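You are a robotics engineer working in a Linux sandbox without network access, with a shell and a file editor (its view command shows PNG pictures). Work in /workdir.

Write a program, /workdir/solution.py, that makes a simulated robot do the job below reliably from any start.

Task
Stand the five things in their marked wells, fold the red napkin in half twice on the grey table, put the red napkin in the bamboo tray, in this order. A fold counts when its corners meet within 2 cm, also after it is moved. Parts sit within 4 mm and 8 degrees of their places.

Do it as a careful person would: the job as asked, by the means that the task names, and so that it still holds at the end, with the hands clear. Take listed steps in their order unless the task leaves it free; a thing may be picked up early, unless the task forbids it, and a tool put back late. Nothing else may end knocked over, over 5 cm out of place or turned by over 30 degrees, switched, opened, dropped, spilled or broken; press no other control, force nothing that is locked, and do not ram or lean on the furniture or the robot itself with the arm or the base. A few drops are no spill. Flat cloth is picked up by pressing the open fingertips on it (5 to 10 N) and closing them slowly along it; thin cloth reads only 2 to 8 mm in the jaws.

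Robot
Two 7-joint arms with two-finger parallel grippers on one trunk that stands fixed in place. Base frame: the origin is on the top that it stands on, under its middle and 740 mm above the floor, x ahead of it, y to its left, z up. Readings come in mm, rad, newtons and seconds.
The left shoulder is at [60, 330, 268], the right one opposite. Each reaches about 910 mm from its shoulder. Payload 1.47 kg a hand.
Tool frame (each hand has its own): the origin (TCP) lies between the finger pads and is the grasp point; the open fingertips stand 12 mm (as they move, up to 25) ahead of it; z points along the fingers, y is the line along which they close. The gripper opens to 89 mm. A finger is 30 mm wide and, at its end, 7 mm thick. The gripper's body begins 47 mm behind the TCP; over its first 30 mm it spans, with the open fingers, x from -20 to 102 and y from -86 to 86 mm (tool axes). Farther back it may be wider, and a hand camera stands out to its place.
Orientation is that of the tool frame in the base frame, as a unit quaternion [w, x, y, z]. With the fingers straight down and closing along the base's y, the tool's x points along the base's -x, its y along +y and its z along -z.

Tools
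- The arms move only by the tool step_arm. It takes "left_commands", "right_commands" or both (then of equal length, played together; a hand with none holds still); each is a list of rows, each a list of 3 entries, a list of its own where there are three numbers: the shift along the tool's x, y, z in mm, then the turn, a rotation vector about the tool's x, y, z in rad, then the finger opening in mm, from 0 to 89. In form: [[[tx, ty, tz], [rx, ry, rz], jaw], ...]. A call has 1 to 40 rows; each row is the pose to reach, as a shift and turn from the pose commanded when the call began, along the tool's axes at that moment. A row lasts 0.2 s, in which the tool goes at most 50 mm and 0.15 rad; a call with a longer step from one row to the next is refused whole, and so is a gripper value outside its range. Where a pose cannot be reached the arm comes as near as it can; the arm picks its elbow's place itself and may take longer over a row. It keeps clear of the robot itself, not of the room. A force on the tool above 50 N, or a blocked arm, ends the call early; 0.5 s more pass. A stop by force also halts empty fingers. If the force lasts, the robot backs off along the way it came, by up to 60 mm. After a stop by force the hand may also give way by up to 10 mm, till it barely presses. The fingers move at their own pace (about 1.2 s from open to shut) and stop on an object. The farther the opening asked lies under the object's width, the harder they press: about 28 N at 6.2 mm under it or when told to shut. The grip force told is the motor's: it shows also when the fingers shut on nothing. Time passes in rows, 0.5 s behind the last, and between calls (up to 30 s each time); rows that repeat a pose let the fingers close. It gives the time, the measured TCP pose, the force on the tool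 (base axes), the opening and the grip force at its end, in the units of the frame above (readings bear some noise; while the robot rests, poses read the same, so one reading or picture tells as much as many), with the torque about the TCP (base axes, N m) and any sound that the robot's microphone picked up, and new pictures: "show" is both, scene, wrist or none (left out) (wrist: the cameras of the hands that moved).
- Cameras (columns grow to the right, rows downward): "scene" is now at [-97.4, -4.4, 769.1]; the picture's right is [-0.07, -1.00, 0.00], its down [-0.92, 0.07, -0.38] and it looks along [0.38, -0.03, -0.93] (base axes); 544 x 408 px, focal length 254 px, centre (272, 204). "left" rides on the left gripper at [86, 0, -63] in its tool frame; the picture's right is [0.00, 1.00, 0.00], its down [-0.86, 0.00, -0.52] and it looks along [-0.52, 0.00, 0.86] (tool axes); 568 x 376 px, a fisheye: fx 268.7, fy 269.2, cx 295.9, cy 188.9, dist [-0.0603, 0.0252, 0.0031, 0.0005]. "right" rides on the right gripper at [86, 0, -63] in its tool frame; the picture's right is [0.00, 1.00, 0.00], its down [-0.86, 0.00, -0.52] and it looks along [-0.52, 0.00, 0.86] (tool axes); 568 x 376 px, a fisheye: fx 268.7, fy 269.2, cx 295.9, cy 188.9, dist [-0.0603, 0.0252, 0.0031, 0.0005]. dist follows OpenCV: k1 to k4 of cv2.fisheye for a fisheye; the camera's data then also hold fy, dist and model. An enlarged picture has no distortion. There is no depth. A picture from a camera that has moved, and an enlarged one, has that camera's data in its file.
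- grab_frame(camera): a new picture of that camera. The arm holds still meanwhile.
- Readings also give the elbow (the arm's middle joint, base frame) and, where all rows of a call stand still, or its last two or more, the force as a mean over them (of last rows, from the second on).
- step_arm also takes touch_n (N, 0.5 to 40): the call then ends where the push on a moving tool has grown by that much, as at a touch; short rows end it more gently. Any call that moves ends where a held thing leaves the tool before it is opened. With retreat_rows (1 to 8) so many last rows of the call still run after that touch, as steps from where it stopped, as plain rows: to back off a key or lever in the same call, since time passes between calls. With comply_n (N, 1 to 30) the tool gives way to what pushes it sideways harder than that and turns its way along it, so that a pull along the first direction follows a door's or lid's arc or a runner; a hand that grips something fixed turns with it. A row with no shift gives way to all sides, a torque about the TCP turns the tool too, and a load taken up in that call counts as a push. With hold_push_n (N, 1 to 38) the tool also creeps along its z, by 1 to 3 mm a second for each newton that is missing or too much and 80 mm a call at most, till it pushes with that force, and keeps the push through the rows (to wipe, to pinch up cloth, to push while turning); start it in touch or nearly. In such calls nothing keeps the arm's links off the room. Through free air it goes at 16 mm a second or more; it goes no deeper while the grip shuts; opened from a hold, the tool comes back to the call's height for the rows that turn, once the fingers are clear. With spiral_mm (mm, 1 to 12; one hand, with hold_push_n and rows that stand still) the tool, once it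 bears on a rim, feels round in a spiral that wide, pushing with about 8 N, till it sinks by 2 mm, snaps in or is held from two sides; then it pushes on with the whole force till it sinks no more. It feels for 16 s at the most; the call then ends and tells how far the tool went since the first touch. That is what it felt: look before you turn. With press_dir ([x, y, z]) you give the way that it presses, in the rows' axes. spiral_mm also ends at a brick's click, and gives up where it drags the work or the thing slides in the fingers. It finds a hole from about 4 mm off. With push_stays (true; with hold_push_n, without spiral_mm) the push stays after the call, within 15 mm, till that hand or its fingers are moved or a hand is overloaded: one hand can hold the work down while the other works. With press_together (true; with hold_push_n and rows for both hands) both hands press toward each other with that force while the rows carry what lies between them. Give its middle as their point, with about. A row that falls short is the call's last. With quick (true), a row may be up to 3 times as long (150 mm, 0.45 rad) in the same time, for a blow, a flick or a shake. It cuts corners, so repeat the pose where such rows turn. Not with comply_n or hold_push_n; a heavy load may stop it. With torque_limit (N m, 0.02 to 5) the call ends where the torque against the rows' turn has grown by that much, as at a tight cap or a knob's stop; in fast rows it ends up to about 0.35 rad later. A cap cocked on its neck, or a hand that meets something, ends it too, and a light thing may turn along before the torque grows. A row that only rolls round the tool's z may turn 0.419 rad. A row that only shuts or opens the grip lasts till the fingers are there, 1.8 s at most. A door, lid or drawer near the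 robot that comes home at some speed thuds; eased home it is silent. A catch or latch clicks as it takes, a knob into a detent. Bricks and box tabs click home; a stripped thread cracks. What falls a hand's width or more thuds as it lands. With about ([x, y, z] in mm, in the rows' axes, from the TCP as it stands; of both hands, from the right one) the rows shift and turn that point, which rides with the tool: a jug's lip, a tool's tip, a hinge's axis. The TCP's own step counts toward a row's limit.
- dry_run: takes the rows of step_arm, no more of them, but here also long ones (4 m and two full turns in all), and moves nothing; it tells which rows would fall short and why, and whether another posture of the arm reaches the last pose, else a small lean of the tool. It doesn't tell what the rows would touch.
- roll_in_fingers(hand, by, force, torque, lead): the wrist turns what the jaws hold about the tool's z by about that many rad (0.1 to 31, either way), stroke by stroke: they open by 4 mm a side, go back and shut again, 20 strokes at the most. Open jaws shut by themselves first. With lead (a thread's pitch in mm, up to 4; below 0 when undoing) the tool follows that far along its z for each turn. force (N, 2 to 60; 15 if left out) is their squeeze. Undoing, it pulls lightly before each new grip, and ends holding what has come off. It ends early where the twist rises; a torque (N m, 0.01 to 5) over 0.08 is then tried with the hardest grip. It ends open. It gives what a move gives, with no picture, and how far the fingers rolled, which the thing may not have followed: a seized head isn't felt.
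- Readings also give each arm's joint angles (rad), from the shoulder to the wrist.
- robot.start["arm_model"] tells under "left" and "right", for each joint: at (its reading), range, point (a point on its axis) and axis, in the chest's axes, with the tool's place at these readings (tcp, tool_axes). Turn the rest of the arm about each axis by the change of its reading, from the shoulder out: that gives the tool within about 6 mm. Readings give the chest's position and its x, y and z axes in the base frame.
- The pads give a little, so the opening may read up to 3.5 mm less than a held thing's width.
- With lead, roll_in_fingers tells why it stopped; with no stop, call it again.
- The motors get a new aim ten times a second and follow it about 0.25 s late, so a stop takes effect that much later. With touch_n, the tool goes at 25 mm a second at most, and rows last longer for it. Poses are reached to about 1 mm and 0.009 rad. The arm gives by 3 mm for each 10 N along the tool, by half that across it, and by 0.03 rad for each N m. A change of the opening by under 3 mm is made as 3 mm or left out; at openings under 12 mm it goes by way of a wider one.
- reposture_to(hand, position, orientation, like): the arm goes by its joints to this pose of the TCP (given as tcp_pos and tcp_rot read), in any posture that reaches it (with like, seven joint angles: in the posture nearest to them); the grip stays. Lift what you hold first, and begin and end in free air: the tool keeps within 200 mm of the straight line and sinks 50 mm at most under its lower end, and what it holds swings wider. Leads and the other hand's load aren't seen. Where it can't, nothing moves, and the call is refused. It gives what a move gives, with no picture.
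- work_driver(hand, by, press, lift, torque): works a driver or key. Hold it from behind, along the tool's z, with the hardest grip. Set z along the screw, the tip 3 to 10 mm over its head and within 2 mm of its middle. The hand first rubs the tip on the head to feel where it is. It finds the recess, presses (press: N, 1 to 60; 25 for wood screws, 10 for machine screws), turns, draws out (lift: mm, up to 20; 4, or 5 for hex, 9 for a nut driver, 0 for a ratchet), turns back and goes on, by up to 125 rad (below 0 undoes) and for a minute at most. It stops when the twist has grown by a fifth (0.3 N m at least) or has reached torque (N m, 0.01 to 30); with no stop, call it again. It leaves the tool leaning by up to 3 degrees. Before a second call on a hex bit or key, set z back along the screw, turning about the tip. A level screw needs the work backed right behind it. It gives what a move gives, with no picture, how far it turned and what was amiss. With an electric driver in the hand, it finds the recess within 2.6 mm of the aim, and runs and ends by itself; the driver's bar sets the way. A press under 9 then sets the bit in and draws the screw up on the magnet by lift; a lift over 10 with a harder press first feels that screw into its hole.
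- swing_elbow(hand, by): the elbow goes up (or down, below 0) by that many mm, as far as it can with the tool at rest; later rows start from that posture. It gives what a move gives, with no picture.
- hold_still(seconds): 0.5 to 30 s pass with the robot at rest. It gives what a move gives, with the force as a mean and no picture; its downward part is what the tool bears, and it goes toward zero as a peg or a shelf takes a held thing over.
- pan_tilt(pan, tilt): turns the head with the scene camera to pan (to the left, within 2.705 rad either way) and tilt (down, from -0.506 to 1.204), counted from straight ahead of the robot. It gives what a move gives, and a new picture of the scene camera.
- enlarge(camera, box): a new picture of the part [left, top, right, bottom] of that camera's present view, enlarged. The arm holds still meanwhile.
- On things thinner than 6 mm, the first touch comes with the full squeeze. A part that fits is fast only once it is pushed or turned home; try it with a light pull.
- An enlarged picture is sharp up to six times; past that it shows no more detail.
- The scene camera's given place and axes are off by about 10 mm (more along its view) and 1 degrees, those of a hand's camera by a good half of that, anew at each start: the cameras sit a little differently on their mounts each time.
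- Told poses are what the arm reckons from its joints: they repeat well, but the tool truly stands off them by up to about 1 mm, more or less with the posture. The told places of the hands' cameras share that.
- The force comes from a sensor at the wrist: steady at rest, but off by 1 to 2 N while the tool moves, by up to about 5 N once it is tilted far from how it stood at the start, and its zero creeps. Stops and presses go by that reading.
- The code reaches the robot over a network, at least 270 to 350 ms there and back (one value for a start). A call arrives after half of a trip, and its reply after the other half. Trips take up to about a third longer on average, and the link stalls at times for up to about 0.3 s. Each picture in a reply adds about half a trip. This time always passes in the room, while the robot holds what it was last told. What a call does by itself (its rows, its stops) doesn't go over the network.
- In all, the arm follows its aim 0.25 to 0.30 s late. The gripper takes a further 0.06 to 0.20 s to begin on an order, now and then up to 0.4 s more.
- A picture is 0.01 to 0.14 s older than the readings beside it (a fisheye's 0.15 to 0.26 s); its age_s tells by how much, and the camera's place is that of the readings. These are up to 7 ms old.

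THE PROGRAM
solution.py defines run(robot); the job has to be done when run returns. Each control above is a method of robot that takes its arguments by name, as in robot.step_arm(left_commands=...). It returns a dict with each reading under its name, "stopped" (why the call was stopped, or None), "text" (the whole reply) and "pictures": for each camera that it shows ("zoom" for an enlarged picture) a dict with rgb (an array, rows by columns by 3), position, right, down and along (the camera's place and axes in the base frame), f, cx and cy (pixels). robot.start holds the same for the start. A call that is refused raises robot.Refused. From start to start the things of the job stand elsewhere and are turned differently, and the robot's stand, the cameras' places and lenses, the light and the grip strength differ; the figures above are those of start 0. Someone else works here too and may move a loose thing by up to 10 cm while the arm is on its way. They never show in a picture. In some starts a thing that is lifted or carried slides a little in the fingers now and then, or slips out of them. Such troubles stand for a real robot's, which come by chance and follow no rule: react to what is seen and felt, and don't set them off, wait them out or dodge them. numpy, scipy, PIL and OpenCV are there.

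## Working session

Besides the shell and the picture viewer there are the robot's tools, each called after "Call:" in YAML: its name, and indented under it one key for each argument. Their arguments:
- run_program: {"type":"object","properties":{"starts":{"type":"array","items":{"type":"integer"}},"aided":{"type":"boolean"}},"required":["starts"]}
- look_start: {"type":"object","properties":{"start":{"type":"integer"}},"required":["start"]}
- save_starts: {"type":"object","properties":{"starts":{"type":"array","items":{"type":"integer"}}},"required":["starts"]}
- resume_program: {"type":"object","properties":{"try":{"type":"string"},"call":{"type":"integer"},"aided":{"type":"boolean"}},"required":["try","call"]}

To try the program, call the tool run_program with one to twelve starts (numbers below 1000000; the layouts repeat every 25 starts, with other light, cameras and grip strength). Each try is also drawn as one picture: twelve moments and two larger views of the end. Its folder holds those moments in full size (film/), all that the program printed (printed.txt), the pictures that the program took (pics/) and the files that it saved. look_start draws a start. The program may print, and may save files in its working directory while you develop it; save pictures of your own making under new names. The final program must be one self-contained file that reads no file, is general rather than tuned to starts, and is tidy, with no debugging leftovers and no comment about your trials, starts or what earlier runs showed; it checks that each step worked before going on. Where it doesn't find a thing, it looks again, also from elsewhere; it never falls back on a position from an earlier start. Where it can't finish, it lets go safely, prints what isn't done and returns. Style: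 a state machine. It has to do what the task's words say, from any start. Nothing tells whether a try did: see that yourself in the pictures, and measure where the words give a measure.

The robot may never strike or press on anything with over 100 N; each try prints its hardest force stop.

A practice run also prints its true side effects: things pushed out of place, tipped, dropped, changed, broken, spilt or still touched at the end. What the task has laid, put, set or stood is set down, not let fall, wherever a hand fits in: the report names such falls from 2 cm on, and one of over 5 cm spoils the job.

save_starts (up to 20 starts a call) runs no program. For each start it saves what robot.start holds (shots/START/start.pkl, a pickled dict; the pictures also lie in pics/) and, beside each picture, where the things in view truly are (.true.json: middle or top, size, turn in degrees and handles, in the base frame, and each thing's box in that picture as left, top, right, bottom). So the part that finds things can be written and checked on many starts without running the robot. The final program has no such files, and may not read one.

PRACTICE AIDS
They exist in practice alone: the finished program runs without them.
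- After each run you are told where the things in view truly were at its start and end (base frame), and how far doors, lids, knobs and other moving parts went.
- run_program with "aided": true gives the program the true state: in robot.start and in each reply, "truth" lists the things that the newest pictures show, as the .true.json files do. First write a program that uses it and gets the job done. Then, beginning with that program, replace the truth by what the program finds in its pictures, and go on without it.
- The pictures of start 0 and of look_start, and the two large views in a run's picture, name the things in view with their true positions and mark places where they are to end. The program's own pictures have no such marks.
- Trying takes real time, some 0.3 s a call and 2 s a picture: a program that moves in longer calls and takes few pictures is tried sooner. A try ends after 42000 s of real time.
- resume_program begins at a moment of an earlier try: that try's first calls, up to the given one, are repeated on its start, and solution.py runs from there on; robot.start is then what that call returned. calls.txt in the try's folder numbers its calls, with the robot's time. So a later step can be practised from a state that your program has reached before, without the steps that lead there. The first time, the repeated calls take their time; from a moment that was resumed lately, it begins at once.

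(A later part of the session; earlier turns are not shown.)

View /workdir/pics/a.png

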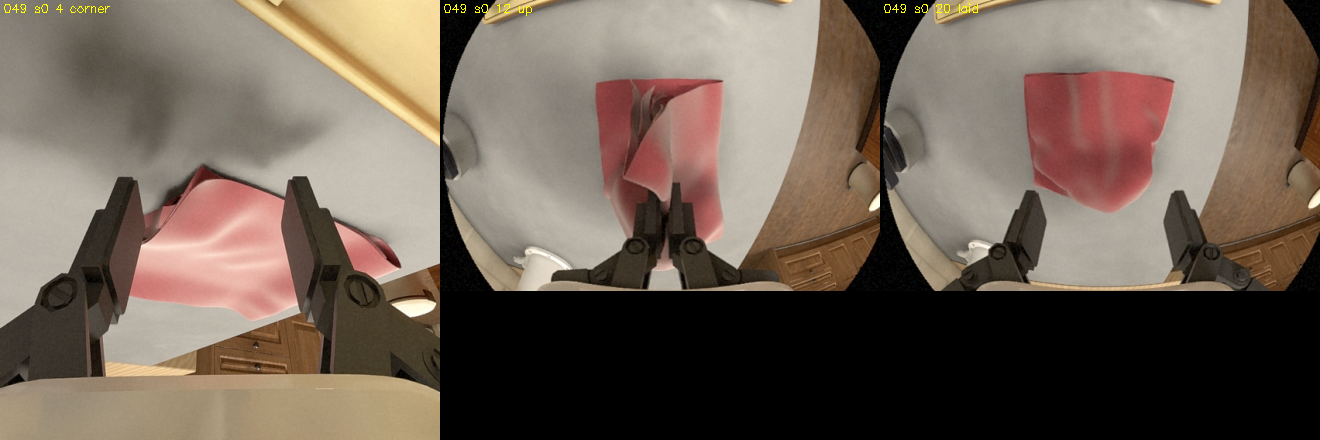

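```bash
cd /workdir; ls; wc -l src/*.py dev/*.py; cat src/a_motion.py
```

```text
build.py
dev
pics
runs
shots
solution.py
src
start0
tab.py
   401 src/a_motion.py
   226 src/b_vision.py
   146 src/c_things.py
   157 src/d_cloth.py
   213 src/e_hands.py
   362 src/f_job.py
    51 dev/base.py
    21 dev/c1.py
    10 dev/e1.py
    16 dev/e2.py
    35 dev/e3.py
    29 dev/e4.py
    40 dev/e5.py
    30 dev/e6.py
    36 dev/e7.py
     5 dev/fix.py
     1 dev/fixed.py
     9 dev/hands.py
    51 dev/k1.py
    36 dev/k2.py
    53 dev/k3.py
    40 dev/k4.py
    37 dev/kin.py
    23 dev/lib.py
    44 dev/log.py
    11 dev/m.py
    12 dev/mont.py
    20 dev/p1.py
    20 dev/pv.py
    45 dev/q.py
    22 dev/sum.py
    18 dev/t1.py
    16 dev/t10.py
    21 dev/t11.py
     8 dev/t12.py
     9 dev/t13.py
    16 dev/t14.py
    10 dev/t2.py
    56 dev/t3.py
    16 dev/t4.py
    17 dev/t5.py
    21 dev/t6.py
    12 dev/t7.py
    11 dev/t8.py
    21 dev/t9.py
    45 dev/trace.py
    17 dev/v1.py
    16 dev/vw.py
     1 dev/whole.py
    32 dev/x.py
   125 dev/y.py
    12 dev/zv.py
  2702 total
from collections import Counter
from dataclasses import dataclass, replace
from functools import lru_cache
from itertools import combinations, islice, permutations, product

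import cv2
import numpy as np
from scipy.optimize import least_squares
from scipy.spatial.transform import Rotation

PI = np.pi
HANDS = ("left", "right")
UP = np.array([0.0, 0.0, 1.0])

# Lengths are in mm and angles in rad, in the base frame. A hand's pose is the array
# [x, y, z, heading, pitch, roll]: heading is the way its camera side faces. A positive pitch
# swings the fingers from straight down toward that way, a positive roll to the left of it.

WALL_X = -115.0         # no part of an arm's axis goes farther back than this
FOOT_ROOM = 74.0        # the hand stays this far from the axis of an arm's foot
FINGERTIP = 23.5        # nearly shut fingertips stand this far ahead of the TCP
GIVE = 0.3              # of an arm along its tool, for each newton
HOVER = 170.0           # at this height a hand is clear of all that stands on the table
LEFT_PARK = np.array([0, -0.1, -0.8, 2.0, 0, 1.3, -2.0])    # joint angles, clear of the tray


class Trouble(Exception):
    """A step did not work out."""


# ---------------------------------------------------------------- geometry

def unit(angle):
    return np.array([np.cos(angle), np.sin(angle)])


def angle_of(vector):
    return float(np.arctan2(vector[1], vector[0]))


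def wrap(angle):
    return (angle + PI) % (2 * PI) - PI


def length(vector):
    return np.linalg.norm(vector, axis=-1)


def turned(points, angle):
    """Plane points turned about the origin."""
    c, s = np.cos(angle), np.sin(angle)
    return np.asarray(points) @ np.array([[c, s], [-s, c]])


def at_height(points, z):
    points = np.asarray(points, float)
    return np.concatenate([points, np.zeros(points.shape[:-1] + (1,)) + z], axis=-1)


def ring(count):
    return unit(np.arange(count) * 2 * PI / count).T


def matrix_of(rotvec):
    return cv2.Rodrigues(np.asarray(rotvec, float))[0]


def rotvec_of(matrix):
    return Rotation.from_matrix(matrix).as_rotvec()


def pose_of(xy, z, heading, pitch=0.0, roll=0.0):
    return np.array([xy[0], xy[1], z, heading, pitch, roll], float)


def axes_of(pose):
    """The tool's axes as the columns of a matrix."""
    (c, s), (cp, sp), (cr, sr) = unit(pose[3:]).T
    pitched = np.array([[cp * c, s, sp * c], [cp * s, -c, sp * s], [sp, 0.0, -cp]])
    return pitched @ [[1, 0, 0], [0, cr, -sr], [0, sr, cr]]


def raised(pose, by):
    return pose + [0, 0, by, 0, 0, 0]


def hovering(pose):
    return raised(pose, max(0.0, HOVER - pose[2]))


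def shifted(pose, by):
    return pose + [by[0], by[1], 0, 0, 0, 0]


def steps_between(start, goal, stride, turn=0.14):
    """Poses from after start up to goal, at most stride and turn apart."""
    change = goal - start
    count = int(np.ceil(max(length(change[:3]) / stride, length(change[3:]) / turn, 1)))
    return [start + change * (i + 1) / count for i in range(count)]


@lru_cache
def hand_points(opening):
    """Points all over the fingers, knuckles and the body's near end, in the tool frame."""
    half = opening / 2
    parts = [((-15, 15), (half, half + 8), (6, FINGERTIP)),
             ((-15, 15), (half, half + 13), (-20, 5)),
             ((-15, 15), (half, half + 20), (-33, -20)),
             ((-15, 15), (half, half + 32), (-47, -34)),
             ((-20, 20), (0, max(half + 42, 60)), (-77, -47)),
             ((-42, 42), (0, 55), (-140, -80))]
    points = []
    for part in parts:
        lines = [np.linspace(a, b, int(np.ceil((b - a) / 11)) + 1) for a, b in part]
        points.append(np.stack(np.meshgrid(*lines), -1).reshape(-1, 3))
    points = np.vstack(points)
    return np.vstack([points, points * [1, -1, 1]])


def paced(starts, goals, stride):
    """Straight tracks of equal length that bring each hand through its goals, all in step."""
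    tracks = {hand: [starts[hand]] for hand in goals}
    for stage in zip(*goals.values()):
        count = max(len(steps_between(track[-1], goal, stride)) for track, goal in zip(tracks.values(), stage))
        for track, goal in zip(tracks.values(), stage):
            track += list(np.linspace(track[-1], goal, count + 1)[1:])
    return {hand: track[1:] for hand, track in tracks.items()}


# ---------------------------------------------------------------- arms

HAND_BALLS = np.array([[0, 0, 0, 25], [0, 28, -55, 32], [0, -28, -55, 32], [70, 0, -65, 36],
                       [0, 0, -110, 48], [0, 0, -180, 48]])     # middle and radius, in the tool frame


def room_between(one, other):
    """The least room between two sets of balls."""
    return (length(one[:, None, :3] - other[:, :3]) - one[:, 3:] - other[:, 3]).min()


class Arm:
    """Kinematics of one arm, to foresee where its joints and its elbow will go."""

    def __init__(self, model, chest):
        self.zero = np.array(model["at"])
        self.low, self.high = np.array(model["range"]).T
        self.points = np.array(model["point"]) + chest
        self.axes = np.array(model["axis"]) / length(model["axis"])[:, None]
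        self.tcp = np.array(model["tcp"]) + chest
        self.tool = np.array(model["tool_axes"]).T
        self.foot = self.points[0, :2]

    def forward(self, joints):
        """The TCP, the tool's axes, and a point and the direction of each joint's axis."""
        turn, shift = np.eye(3), np.zeros(3)
        points, axes = np.empty((7, 3)), np.empty((7, 3))
        for i in range(7):
            points[i], axes[i] = turn @ self.points[i] + shift, turn @ self.axes[i]
            step = matrix_of(axes[i] * (joints[i] - self.zero[i]))
            turn, shift = step @ turn, step @ (shift - points[i]) + points[i]
        return turn @ self.tcp + shift, turn @ self.tool, points, axes

    def solve(self, pose, joints, free=np.ones(7), rounds=10):
        """Joint angles for the pose by least change of the free joints, or None."""
        want, usable = axes_of(pose), free
        for _ in range(rounds):
            tcp, tool, points, axes = self.forward(joints)
            error = np.r_[(pose[:3] - tcp) / 300, cv2.Rodrigues(want @ tool.T)[0].ravel()]
            if np.abs(error).max() < 2e-3:
                return joints
            jacobian = np.vstack([np.cross(axes, tcp - points).T / 300, axes.T]) * usable
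            change = jacobian.T @ np.linalg.solve(jacobian @ jacobian.T + 1e-4 * np.eye(6), error)
            wanted = joints + change / max(1.0, 2 * np.abs(change).max())
            joints = np.clip(wanted, self.low + 0.05, self.high - 0.05)
            usable = usable * (joints == wanted)
        return None

    def is_sound(self, joints):
        """Whether there is such a posture and its elbow is off the wall."""
        return joints is not None and self.forward(joints)[2][2:5, 0].min() > WALL_X

    def posture(self, pose):
        """Joint angles for the pose with the elbow as straight up as it can be, or None."""
        wrist = pose[:3] - 247 * axes_of(pose)[:, 2]
        bearing, side = angle_of(wrist[:2] - self.foot), np.sign(self.axes[0, 2])
        seed = np.array([side * bearing, 0, 0, 2.0, 0, 1.1, side * wrap(bearing - pose[3])])
        joints = self.solve(pose, seed, np.array([1, 1, 0, 1, 1, 1, 1]), 30)
        joints = self.solve(pose, seed, rounds=30) if joints is None else joints
        return joints if self.is_sound(joints) else None

    def follow(self, joints, poses):
        """Joint angles after the poses are followed in turn; None if that is unsound."""
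        for pose in poses:
            joints = self.solve(pose, joints)
            if not self.is_sound(joints):
                return None
        return joints

    def meets_wall(self, joints, poses):
        """Whether following the poses would swing the elbow back toward the wall."""
        limit = min(WALL_X - 20, self.forward(joints)[2][2:5, 0].min() - 5)
        for pose in poses:
            joints = self.solve(pose, joints)
            if joints is None or self.forward(joints)[2][2:5, 0].min() < limit:
                return joints is not None
        return False

    def foot_room(self, pose, opening):
        """How near the hand comes to the axis of its own arm's foot."""
        return length((hand_points(opening) @ axes_of(pose).T + pose[:3])[:, :2] - self.foot).min()

    def balls(self, joints):
        """Balls that fill the arm and its hand, as rows of middle and radius."""
        tcp, tool, points, _ = self.forward(joints)
        links = [np.linspace(points[a], points[b], 6) for a, b in ((1, 3), (3, 5))]
        column = np.linspace(at_height(self.foot, 0), points[1], 5)
        return np.vstack([np.c_[np.vstack([column, *links]), np.full(17, 48)],
                          np.c_[HAND_BALLS[:, :3] @ tool.T + tcp, HAND_BALLS[:, 3]]])

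    def elbow_lean(self, joints):
        """How far the elbow stands beside the upright plane through shoulder and wrist."""
        points = self.forward(joints)[2][:, :2] - self.foot
        return abs(turned(points[3], -angle_of(points[4]))[1])


class Rig:
    """The robot's controls in terms of poses in the base frame."""

    def __init__(self, robot):
        self.robot = robot
        self.reading = robot.start
        chest = np.array(robot.start["chest position"])
        self.arms = {hand: Arm(robot.start["arm_model"][hand], chest) for hand in HANDS}
        self.jaw = {hand: min(89.0, self.gap(hand)) for hand in HANDS}
        self.aim = {hand: self.measured(hand) for hand in HANDS}
        self.fix = {camera: np.zeros(6) for camera in HANDS + ("scene",)}

    def gap(self, hand):
        return float(self.reading[hand + "_finger_gap"])

    def force(self, hand):
        return np.array(self.reading[hand + "_force"], float)

    def joints(self, hand):
        return np.array(self.reading[hand + "_joint angles"], float)

    def measured(self, hand):
        w, x, y, z = self.reading[hand + "_tcp_rot"]
        return (np.array(self.reading[hand + "_tcp_pos"], float),
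                Rotation.from_quat([x, y, z, w]).as_matrix())

    def pose(self, hand):
        """The pose last commanded."""
        place, axes = self.aim[hand]
        return np.r_[place, angle_of(axes[:, 0]), np.arcsin(axes[2, 0]), np.arctan2(-axes[2, 1], -axes[2, 2])]

    def rows(self, hand, poses, jaws):
        place, axes = self.aim[hand]
        return [[(axes.T @ (pose[:3] - place)).tolist(),
                 rotvec_of(axes.T @ axes_of(pose)).tolist(), float(jaw)]
                for pose, jaw in zip(poses, jaws)]

    def play(self, tracks, jaws=None, **options):
        """Plays a list of poses for each hand, together. Returns why it stopped, or None.

        jaws gives a hand one opening, or one for each pose.
        """
        if any(self.arms[hand].meets_wall(self.joints(hand), poses) for hand, poses in tracks.items()):
            return "an elbow would meet the wall"
        count = max(len(poses) for poses in tracks.values())
        jaws = {hand: np.zeros(count) + (jaws or {}).get(hand, self.jaw[hand]) for hand in tracks}
        first = 0
        while first < count:
            last = min(count, first + 40)
            while max(abs(poses[last - 1][3] - poses[first][3]) for poses in tracks.values()) > 2.7:
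                last -= 1
            commands = {hand + "_commands": self.rows(hand, poses[first:last], jaws[hand][first:last])
                        for hand, poses in tracks.items()}
            self.reading = self.robot.step_arm(**commands, **options)
            stopped = self.reading["stopped"]
            for hand, poses in tracks.items():
                self.jaw[hand] = float(jaws[hand][last - 1])
                self.aim[hand] = poses[last - 1][:3].copy(), axes_of(poses[last - 1])
                if "hold_push_n" in options and not stopped:
                    self.aim[hand][0][2] = self.measured(hand)[0][2] - GIVE * self.force(hand)[2]
                elif stopped or self.lag(hand) > 6:
                    self.aim[hand] = self.measured(hand)
            if stopped:
                return stopped
            first = last
        return None

    def lag(self, hand):
        return float(length(self.measured(hand)[0] - self.aim[hand][0]))

    def lines(self, goals, stride=45.0):
        """Tracks in straight lines through each hand's goals, turning the short way to the first."""
        starts = {hand: self.pose(hand) for hand in goals}
        for hand, start in starts.items():
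            start[3] = goals[hand][0][3] + wrap(start[3] - goals[hand][0][3])
        return paced(starts, goals, stride)

    def move(self, goals, stride=45.0, jaw=None):
        """Moves the hands in straight lines through their goals, and checks that they arrive."""
        stopped = self.play(self.lines(goals, stride), None if jaw is None else dict.fromkeys(goals, jaw))
        if stopped or any(length(self.measured(hand)[0] - poses[-1][:3]) > 6 for hand, poses in goals.items()):
            raise Trouble(stopped or "a hand fell short of its goal")

    def feel(self, goals, stride, force):
        """Moves the hands slowly toward their goals. Returns whether they met something."""
        return bool(self.play(self.lines(goals, stride), touch_n=force))

    def set_jaws(self, hands, opening):
        self.play({hand: [self.pose(hand)] for hand in hands}, dict.fromkeys(hands, opening))

    def reaches(self, goals):
        """Whether the robot itself finds each hand's goals in reach, taken in turn."""
        commands = {hand + "_commands": self.rows(hand, poses, [self.jaw[hand]] * len(poses))
                    for hand, poses in goals.items()}
        return "short" not in self.robot.dry_run(**commands)["text"]

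    def room_along(self, goals, obstacles):
        """The least room between the arms while the hands go through their goals.

        It is below zero where an arm cannot follow, or meets one of the balls given as obstacles.
        """
        tracks = paced({hand: poses[0] for hand, poses in goals.items()}, goals, 70)
        joints = {hand: self.arms[hand].posture(poses[0]) for hand, poses in goals.items()}
        room = np.inf
        for stage in zip(*tracks.values()):
            for hand, pose in zip(tracks, stage):
                if joints[hand] is not None:
                    joints[hand] = self.arms[hand].follow(joints[hand], [pose])
                if joints[hand] is None:
                    return -np.inf
            arms = [self.arms[hand].balls(joints[hand]) for hand in joints]
            room = min([room] + [room_between(*pair) for pair in combinations(arms, 2)])
            if room < 0 or room_between(np.vstack(arms), obstacles) < 0:
                return -np.inf
        return room

    def repose(self, hand, joints):
        """Brings an arm into a posture by its joints, through free air."""
        place, axes = self.arms[hand].forward(joints)[:2]
        x, y, z, w = Rotation.from_matrix(axes).as_quat()
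        try:
            self.reading = self.robot.reposture_to(hand=hand, position=place.tolist(),
                                                   orientation=[w, x, y, z], like=joints.tolist())
        except self.robot.Refused as refusal:
            raise Trouble(f"the {hand} arm cannot change its posture: {refusal}")
        self.aim[hand] = place, axes
        if self.reading["stopped"] or self.lag(hand) > 6:
            self.aim[hand] = self.measured(hand)
            raise Trouble(f"the {hand} arm did not arrive")

    def park_left(self):
        if np.abs(self.joints("left") - LEFT_PARK).max() > 0.3:
            self.repose("left", LEFT_PARK)

    def route(self, hand, goal):
        """A straight way to the goal that keeps the arm sound and its elbow up, or None."""
        arm, poses = self.arms[hand], self.lines({hand: [goal]})[hand]
        joints = arm.follow(self.joints(hand), poses)
        return poses if joints is not None and arm.elbow_lean(joints) < 90 else None

    def travel(self, hand, goal, jaw=None):
        """Takes an empty hand to a pose in free air: straight if it can, else by its joints."""
        poses = self.route(hand, goal)
        if poses is None or self.play({hand: poses}, None if jaw is None else {hand: jaw}) \
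                or length(self.measured(hand)[0] - goal[:3]) > 6:
            joints = self.arms[hand].posture(goal)
            if joints is None:
                raise Trouble(f"the {hand} hand cannot reach its goal")
            self.repose(hand, joints)
            if jaw is not None and abs(jaw - self.gap(hand)) > 2:
                self.set_jaws([hand], jaw)

    def look(self, camera, around=None):
        """A new picture at rest: the whole view, or enlarged so that it just holds the points."""
        self.reading = self.robot.hold_still(seconds=0.5)
        if around is None:
            picture = self.robot.grab_frame(camera=camera)["pictures"][camera]
        else:
            whole = self.foreseen(camera)
            pixels = whole.project(np.asarray(around, float))
            size = np.array(whole.rgb.shape[1::-1])
            box = np.r_[np.clip(pixels.min(0), 0, size - 20), np.clip(pixels.max(0) + 1, 20, size)]
            picture = self.robot.enlarge(camera=camera, box=[int(v) for v in box])["pictures"]["zoom"]
        return View(picture, self.fix[camera], self.hand_of(camera))

    def hand_of(self, camera):
        return (*self.measured(camera), self.gap(camera)) if camera in HANDS else None

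    def foreseen(self, camera):
        """The camera's view from where it is now, with the picture taken at the start."""
        picture = dict(self.robot.start["pictures"][camera])
        if camera in HANDS:
            place, axes = self.measured(camera)
            picture["position"] = place + axes @ CAMERA_PLACE
            picture["right"], picture["down"], picture["along"] = CAMERA_AXES @ axes.T
        return View(picture, self.fix[camera])
```

```bash
cd /workdir; cat src/b_vision.py src/c_things.py
```

```text
# ---------------------------------------------------------------- cameras

CAMERA_PLACE = np.array([86.0, 0.0, -63.0])
CAMERA_AXES = np.array([[0, 1, 0], [-0.8555, 0, -0.5178], [-0.5178, 0, 0.8555]])
STRAIGHT_DOWN = 0.544   # the pitch at which a hand's camera looks straight down


class View:
    """A picture and its camera. fix is the camera's true shift and turn on its mount."""

    def __init__(self, picture, fix, hand=None):
        self.picture, self.hand = picture, hand
        self.rgb = np.asarray(picture["rgb"], np.float32)
        self.focal = np.array([picture["f"], picture.get("fy", picture["f"])], float)
        self.centre = np.array([picture["cx"], picture["cy"]], float) - 0.5
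        self.dist = picture["dist"] if picture.get("model") == "fisheye" else None
        self.mount(fix)

    def mount(self, fix):
        told = np.array([self.picture[name] for name in ("right", "down", "along")], float)
        self.place = np.array(self.picture["position"], float) + fix[:3] @ told
        self.axes = matrix_of(fix[3:]).T @ told

    def project(self, points):
        local = (points - self.place) @ self.axes.T
        flat = local[..., :2] / np.maximum(local[..., 2:], 1.0)
        if self.dist is not None:
            radius = np.maximum(length(flat), 1e-9)
            slant = np.arctan(radius)
            bent = slant * np.polyval([*self.dist[::-1], 1.0], slant ** 2)
            flat = flat * (bent / radius)[..., None]
        return flat * self.focal + self.centre

    def sample(self, image, points, outside=0):
        """The image's values where a two-dimensional array of points is seen."""
        return cv2.remap(image, self.project(points).astype(np.float32), None, cv2.INTER_LINEAR,
                         borderValue=(outside,) * 4)

    def open_part(self):
        """1 where the picture shows the room, 0 where it shows the hand or lies off the lens."""
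        mask = np.ones(self.rgb.shape[:2], np.float32)
        if self.dist is not None:
            rows, columns = np.indices(mask.shape)
            mask[np.hypot(columns - self.centre[0], rows - self.centre[1]) > 1.04 * self.focal[0]] = 0
        if self.hand is not None:
            place, axes, opening = self.hand
            half, tip = opening / 2, FINGERTIP + 2 - 11 * (opening / 89) ** 3
            boxes = [((-17, 17), (side * (half - 2), side * (half + wide)), ends)
                     for side in (-1, 1) for wide, ends in ((14, (-25, tip)), (38, (-60, tip - 44)))]
            for box in boxes + [((-20, 24), (-90, 90), (-70, -45))]:
                corners = np.stack(np.meshgrid(*[np.linspace(*ends, 3) for ends in box]), -1)
                pixels = self.project(corners.reshape(-1, 3) @ axes.T + place)
                cv2.fillConvexPoly(mask, cv2.convexHull(np.clip(pixels, -9e3, 9e3).astype(np.int32)), 0)
        return mask


class Plan:
    """A square grid of places in a level plane; rows run along x and columns along y."""

    def __init__(self, low, high, cell):
        self.low, self.cell = np.array(low, float), cell
        lines = [np.arange(a, b, cell) for a, b in zip(low, high)]
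        self.places = np.stack(np.meshgrid(*lines, indexing="ij"), -1)

    def draw(self, view, image, z, outside=0):
        return view.sample(image, at_height(self.places, z), outside)

    def place_of(self, pixels):
        """Places of (column, row) pairs."""
        return self.low + np.asarray(pixels, float)[..., ::-1] * self.cell

    def pixel_of(self, places):
        return ((np.asarray(places, float) - self.low) / self.cell)[..., ::-1]


def blurred(image, sigma):
    return cv2.GaussianBlur(image, (0, 0), sigma)


def trace_circle(view, image, middle, z, radius, reach, rising=False, mask=None):
    """Follows a level circle's edge, looking reach to either side of where it is expected.

    Returns its middle, its radius and the share of its round that was seen as an edge.
    rising asks for an image that grows brighter outward.
    """
    ways, middle = ring(72), np.array(middle, float)
    mask = view.open_part() if mask is None else mask
    share = 0.0
    for span in (reach, max(reach / 2.5, 1.2), 1.2):
        offsets = np.linspace(-span, span, 41)
        points = at_height(middle + ways[:, None] * (radius + offsets)[:, None], z)
        slope = np.gradient(view.sample(image, points).reshape(72, 41, -1), offsets, axis=1)
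        slope = slope.mean(-1) if rising else length(slope)
        slope[:, [0, -1]] = 0
        best = slope.argmax(1)
        usable = (view.sample(mask, points).min(1) > 0.99) & (slope.max(1) > 1.5) & (best > 1) & (best < 39)
        if usable.sum() < 12:
            return middle, radius, 0.0
        design, edges = np.c_[ways, np.ones(72)][usable], offsets[best][usable]
        weights, change = np.ones(len(edges)), np.zeros(3)
        for scale in (span, span / 2, span / 4, 0.35, 0.35):
            change = np.linalg.solve((design.T * weights) @ design + np.diag([0.05, 0.05, 2.0]),
                                     (design.T * weights) @ edges)
            weights = 1 / (1 + ((edges - design @ change) / scale) ** 2) ** 2
        middle, radius = middle + change[:2], radius + change[2]
        share = np.sum(np.abs(edges - design @ change) < 0.6) / 72
    return middle, radius, share


# ---------------------------------------------------------------- tray

TRAY_SIZE = np.array([300.0, 258.0])
TRAY_RIM = 20.0
TRAY_FLOOR = 5.0
TRAY_OPEN = np.array([[-64.0, -123.0], [144.0, 123.0]])    # the open part, from the tray's middle
WELL_TOP = 21.5
WELLS = np.array([[-112.0, y] for y in (-100.0, -54.0, -6.0, 39.0, 90.0)])
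WELL_RADII = np.array([16.0, 16.0, 18.0, 13.0, 28.0])


def on_tray(tray, points):
    """Base-frame places of points given in the frame of a tray at (x, y, turn)."""
    return tray[:2] + turned(points, tray[2])


def beyond_tray(tray, places):
    """How far places lie outside the tray; below zero they lie within it."""
    return (np.abs(turned(places - tray[:2], -tray[2])) - TRAY_SIZE / 2).max(-1)


def corners_of(low, high):
    return np.array([low, [high[0], low[1]], high, [low[0], high[1]]], float)


def find_tray(view):
    """The tray's rough (x, y, turn): a yellow rectangle of its size with no yellow round it."""
    plan = Plan((-20, -400), (680, 660), 5.0)
    red, green, blue = np.moveaxis(plan.draw(view, blurred(view.rgb, 1.0), TRAY_RIM) + 8, -1, 0)
    tint = np.log(np.sqrt(red * green) / blue)
    grey = np.median(tint[np.abs(plan.places - (250, 0)).max(-1) < 220])
    yellow = ((tint - grey > 0.22) & (green > 0.62 * red) & (green > 45)).astype(np.float32)
    offsets = Plan((-225, -225), (226, 226), 5.0).places
    best = (0.0, None)
    for turn in np.radians(np.arange(-24, 25, 3)):
        beyond = beyond_tray(np.array([0, 0, turn]), offsets)
        inner, outer = beyond < 0, (beyond > 0) & (beyond < 30)
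        pattern = (inner / inner.sum() - 0.8 * outer / outer.sum()).astype(np.float32)
        score = cv2.filter2D(yellow, -1, pattern, borderType=cv2.BORDER_CONSTANT)
        if score.max() > best[0]:
            best = score.max(), np.r_[plan.places.reshape(-1, 2)[score.argmax()], turn]
    return best[1] if best[0] > 0.5 else None


def find_wells(view, tray, wanted, reach):
    """Middles of the wanted wells, by number, that are seen within reach of where they were."""
    light = blurred(view.rgb[..., :2].mean(-1), 0.8)
    mask = view.open_part()
    middles = on_tray(tray, WELLS)
    margin = reach + 45
    plan = Plan(middles.min(0) - margin, middles.max(0) + margin, 1.0)
    flat = blurred(np.log(plan.draw(view, light, WELL_TOP) + 10), 1.5)
    clear = cv2.erode(plan.draw(view, mask, WELL_TOP), np.ones((9, 9)))
    slopes = np.array(np.gradient(flat)) * clear
    slopes *= 0.03 / np.maximum(np.hypot(*slopes), 0.03)
    offsets = Plan((-32, -32), (33, 33), 1.0).places
    rims = {}
    for i in wanted:
        band = np.exp(-0.5 * (length(offsets) - WELL_RADII[i]) ** 2)
        outward = offsets / np.maximum(length(offsets), 1)[..., None] * (band / band.sum())[..., None]
        rims[i] = sum(cv2.filter2D(slopes[k].astype(np.float32), -1, outward[..., k]) for k in (0, 1))
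    shifts = Plan((-reach, -reach), (reach + 1, reach + 1), 1.0).places
    broad = {i: cv2.dilate(rim, np.ones((7, 7))) + rim for i, rim in rims.items()}
    best = (-np.inf, middles)
    for turn in np.radians(np.arange(-6, 7, 2)):
        row = middles[2] + turned(middles - middles[2], turn)
        score = sum(cv2.remap(broad[i], plan.pixel_of(row[i] + shifts).astype(np.float32), None, 1)
                    for i in wanted) - 0.01 * abs(turn)
        if score.max() > best[0]:
            best = score.max(), row + shifts.reshape(-1, 2)[score.argmax()]
    found = {}
    for i in wanted:
        near = np.where(length(plan.places - best[1][i]) < 7, rims[i], -1)
        guess = plan.places.reshape(-1, 2)[near.argmax()]
        middle, radius, share = trace_circle(view, light, guess, WELL_TOP, WELL_RADII[i], 3.0, True, mask)
        if share > 0.5 and abs(radius / WELL_RADII[i] - 1) < 0.12:
            found[i] = middle
    return found


def word_slimness(view, tray, well):
    """Length over height of the word that is printed beside a well."""
    cells = Plan((-84, WELLS[well, 1] - 23), (-66, WELLS[well, 1] + 23), 0.4).places
    light = view.sample(view.rgb.mean(-1), at_height(on_tray(tray, cells), WELL_TOP))
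    paper = cv2.morphologyEx(blurred(light, 1.0), cv2.MORPH_CLOSE, np.ones((11, 11)))
    ink = 1 - blurred(light, 1.0) / np.maximum(paper, 1)
    across, along = cells[ink > 0.45 * np.percentile(ink, 98)].T
    return np.ptp(np.percentile(along, [3, 97])) / max(np.ptp(np.percentile(across, [8, 92])), 1.0)


def read_labels(view, tray):
    """The well for each label. Three go by their size; PEPPER is a slimmer word than SALT."""
    salt, pepper = sorted((0, 1), key=lambda well: word_slimness(view, tray, well))
    return {"SALT": salt, "PEPPER": pepper, "OIL": 2, "PICKS": 3, "WATER": 4}


def calibrate(sightings, tray, fix, known):
    """Fits the tray's place, and the camera's mount unless it is known, to the wells as seen.

    sightings lists (view, well numbers, pixels). Returns the tray, the camera's fix and
    the largest miss in mm.
    """
    def misses(values):
        found = []
        for view, numbers, pixels in sightings:
            view.mount(values[3:])
            wells = at_height(on_tray(values[:3], WELLS[numbers]), WELL_TOP)
            found.append((view.project(wells) - pixels) * (view.place[2] - WELL_TOP) / view.focal)
        return np.concatenate(found).ravel()

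    guess = np.r_[tray, fix]
    spread = np.r_[100, 100, 0.1, np.array([5, 5, 8, 0.01, 0.01, 0.01]) * (0.02 if known else 1)]
    fit = least_squares(lambda values: np.r_[misses(values) / 0.5, (values - guess) / spread],
                        guess, x_scale=spread)
    return fit.x[:3], fit.x[3:], np.abs(misses(fit.x)).max()


# ---------------------------------------------------------------- the five things

@dataclass(frozen=True)
class Kind:
    """A thing's shape, its look and where it is gripped."""
    name: str
    label: str      # of its well
    radius: float   # where it is gripped
    height: float
    top: float      # radius of its top
    shade: tuple    # its side against the table: log brightness, log red/green, log blue/green
    grip: float     # height of the TCP on it
    reach: float    # how far the TCP stands short of its axis

    @property
    def opening(self):
        return 2 * self.radius + 18


KINDS = (Kind("toothpick case", "PICKS", 12, 72, 12.3, (-0.75, -0.18, 0.16), 66, 13),
         Kind("water cup", "WATER", 28.5, 72, 29.2, (-0.5, 0.0, 0.0), 74, 11),
         Kind("oil cruet", "OIL", 17, 76, 12.4, (-0.75, -0.13, -0.38), 54, 13),
         Kind("pepper shaker", "PEPPER", 15, 63, 14.2, (-1.05, 0.0, 0.0), 58, 14),
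         Kind("salt shaker", "SALT", 15, 63, 14.2, (-0.1, 0.04, -0.07), 58, 14))
GRIP_PITCH = 0.8
PLACING_HEADING = 2.07  # from the tray's x axis; leaves the fingers room among the wells
CARRY_HEIGHT = 95.0     # of a carried thing's foot
LEAST_SCORE = 0.15


def shades_of(view):
    """Log brightness, log red/green and log blue/green of each pixel, against the table's grey."""
    red, green, blue = np.moveaxis(np.log(blurred(view.rgb, 0.7) + 5), -1, 0)
    shades = np.stack([(red + green + blue) / 3, red - green, blue - green], -1)
    table = Plan((120, -420), (480, 80), 8.0)
    samples = table.draw(view, shades, 0)[table.draw(view, view.open_part(), 0) > 0.99]
    unred = samples[:, 1] < np.percentile(samples[:, 1], 10) + 0.25
    return shades - np.median(samples[unred], axis=0)


def ring_evidence(image, seen, radius):
    """For each cell of a plan, how fully edges run round it at that many cells."""
    along_x, along_y = np.gradient(blurred(image, 0.7), axis=(0, 1))
    xx, yy, xy = [(a * b).sum(-1) for a, b in ((along_x,) * 2, (along_y,) * 2, (along_x, along_y))]
    weight = seen / (xx + yy + 0.05 ** 2)
    offsets = Plan((-int(radius) - 3,) * 2, (int(radius) + 4,) * 2, 1.0).places
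    band = np.exp(-0.5 * ((length(offsets) - radius) / 0.7) ** 2)
    twice = 2 * np.arctan2(offsets[..., 1], offsets[..., 0])
    return (cv2.filter2D((xx - yy) * weight, -1, band * np.cos(twice))
            + cv2.filter2D(2 * xy * weight, -1, band * np.sin(twice))) / band.sum()


def standing_scores(views, kinds, plan, floor=0.0):
    """How well each kind's top edge and side shade fit at each place of the plan."""
    scores = {kind: np.full(plan.places.shape[:2], 0.3 * np.log(0.1)) for kind in kinds}
    counts = {kind: np.full(plan.places.shape[:2], 0.3) for kind in kinds}
    for view in views:
        shades, mask = shades_of(view), view.open_part()
        sides = [plan.draw(view, shades, floor + z) for z in (22, 30, 38)]
        for kind in kinds:
            top = floor + kind.height
            seen = cv2.erode(plan.draw(view, mask, top), np.ones((5, 5)))
            edge = ring_evidence(plan.draw(view, shades, top), seen, kind.top / plan.cell)
            match = np.mean([1 / (1 + (((side - kind.shade) / (0.4, 0.13, 0.15)) ** 2).sum(-1))
                             for side in sides], axis=0)
            fit = blurred(edge * (0.2 + 0.8 * match), 0.6)
            scores[kind] += seen * np.log(np.maximum(fit, 0.02))
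            counts[kind] += seen
    return {kind: np.exp(scores[kind] / counts[kind]) for kind in kinds}


def find_things(views, kinds, plan, free):
    """Places of those of the kinds that stand on the plan's free cells, no two in one spot."""
    choices = []
    for kind, score in standing_scores(views, kinds, plan).items():
        score *= free
        peaks = [(LEAST_SCORE, kind, None)]
        while len(peaks) < 4 and score.max() > LEAST_SCORE:
            place = plan.places.reshape(-1, 2)[score.argmax()]
            peaks.append((score.max(), kind, place))
            score[length(plan.places - place) < 22] = 0
        choices.append(peaks)

    def worth(choice):
        standing = [(kind, place) for _, kind, place in choice if place is not None]
        apart = all(length(p - q) > a.radius + b.radius - 4 for (a, p), (b, q) in combinations(standing, 2))
        return apart * sum(score for score, _, _ in choice)

    return {kind: place for _, kind, place in max(product(*choices), key=worth) if place is not None}


def trace_top(view, kind, place, floor, reach, mask=None):
    """The middle of a thing's top, if its round edge shows within reach of the place."""
    shades, z = blurred(np.log(view.rgb + 10), 0.6), floor + kind.height
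    mask = view.open_part() if mask is None else mask
    plan = Plan(place - reach - kind.top - 6, place + reach + kind.top + 6, 1.0)
    evidence = ring_evidence(2 * plan.draw(view, shades, z), plan.draw(view, mask, z), kind.top)
    guess = plan.places.reshape(-1, 2)[np.argmax(evidence * (length(plan.places - place) < reach))]
    middle, radius, share = trace_circle(view, 60 * shades, guess, z, kind.top, 3.0, mask=mask)
    return middle if share > 0.55 and abs(radius / kind.top - 1) < 0.17 else None


def grip_pose(kind, place, floor, heading):
    """The hand's pose that grips a thing whose foot is at that place and height."""
    return pose_of(place - kind.reach * unit(heading), floor + kind.grip, heading, GRIP_PITCH)


def clearance(pose, opening, others):
    """The least room between the hand and the other things, given as (kind, place, floor)."""
    points = hand_points(opening) @ axes_of(pose).T + pose[:3]
    room = [np.hypot(np.maximum(length(points[:, :2] - place) - kind.radius, 0),
                     np.maximum(points[:, 2] - floor - kind.height, 0)).min()
            for kind, place, floor in others]
    return min(room, default=np.inf)


def approach_pose(grip):
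    """From here the hand's camera sees the thing that it is about to grip."""
    return raised(shifted(grip, -25 * unit(grip[3])), 68)


def carry_poses(kind, grip, well, heading):
    """From the grip up, round the robot's trunk, to where the well shows beyond the thing."""
    behind = well - (2.3 * kind.top + 30) * unit(heading)
    return [raised(grip, CARRY_HEIGHT), grip_pose(kind, (max(grip[0], 310), -50), CARRY_HEIGHT, heading),
            grip_pose(kind, behind, CARRY_HEIGHT, heading)]


def ways_to_grip(arm, kind, places, well, placing_heading):
    """Grips by which the thing can be taken to its well, the best first, as (hold, heading)."""
    others = [(other, at, 0.0) for other, at in places.items() if other is not kind]
    rated = []
    for slant, shy in product(np.radians(np.arange(-176, 177, 8)), (0, 4)):
        hold, heading = replace(kind, reach=kind.reach + shy), angle_of(places[kind] - arm.foot) + slant
        grip = grip_pose(hold, places[kind], 0.0, heading)
        room = clearance(grip, kind.opening, others)
        if room > 3 and arm.foot_room(grip, kind.opening) > FOOT_ROOM:
            rated.append((min(room, 20) - 3 * abs(slant - 1.6) - 3 * shy, hold, heading, grip))
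    for _, hold, heading, grip in sorted(rated, key=lambda way: -way[0]):
        stops = [approach_pose(grip), grip, *carry_poses(hold, grip, well, placing_heading)]
        joints = arm.posture(stops[0])
        poses = [pose for a, b in zip(stops, stops[1:]) for pose in steps_between(a, b, 60, 0.3)]
        if joints is not None and arm.follow(joints, poses) is not None:
            yield hold, heading
```

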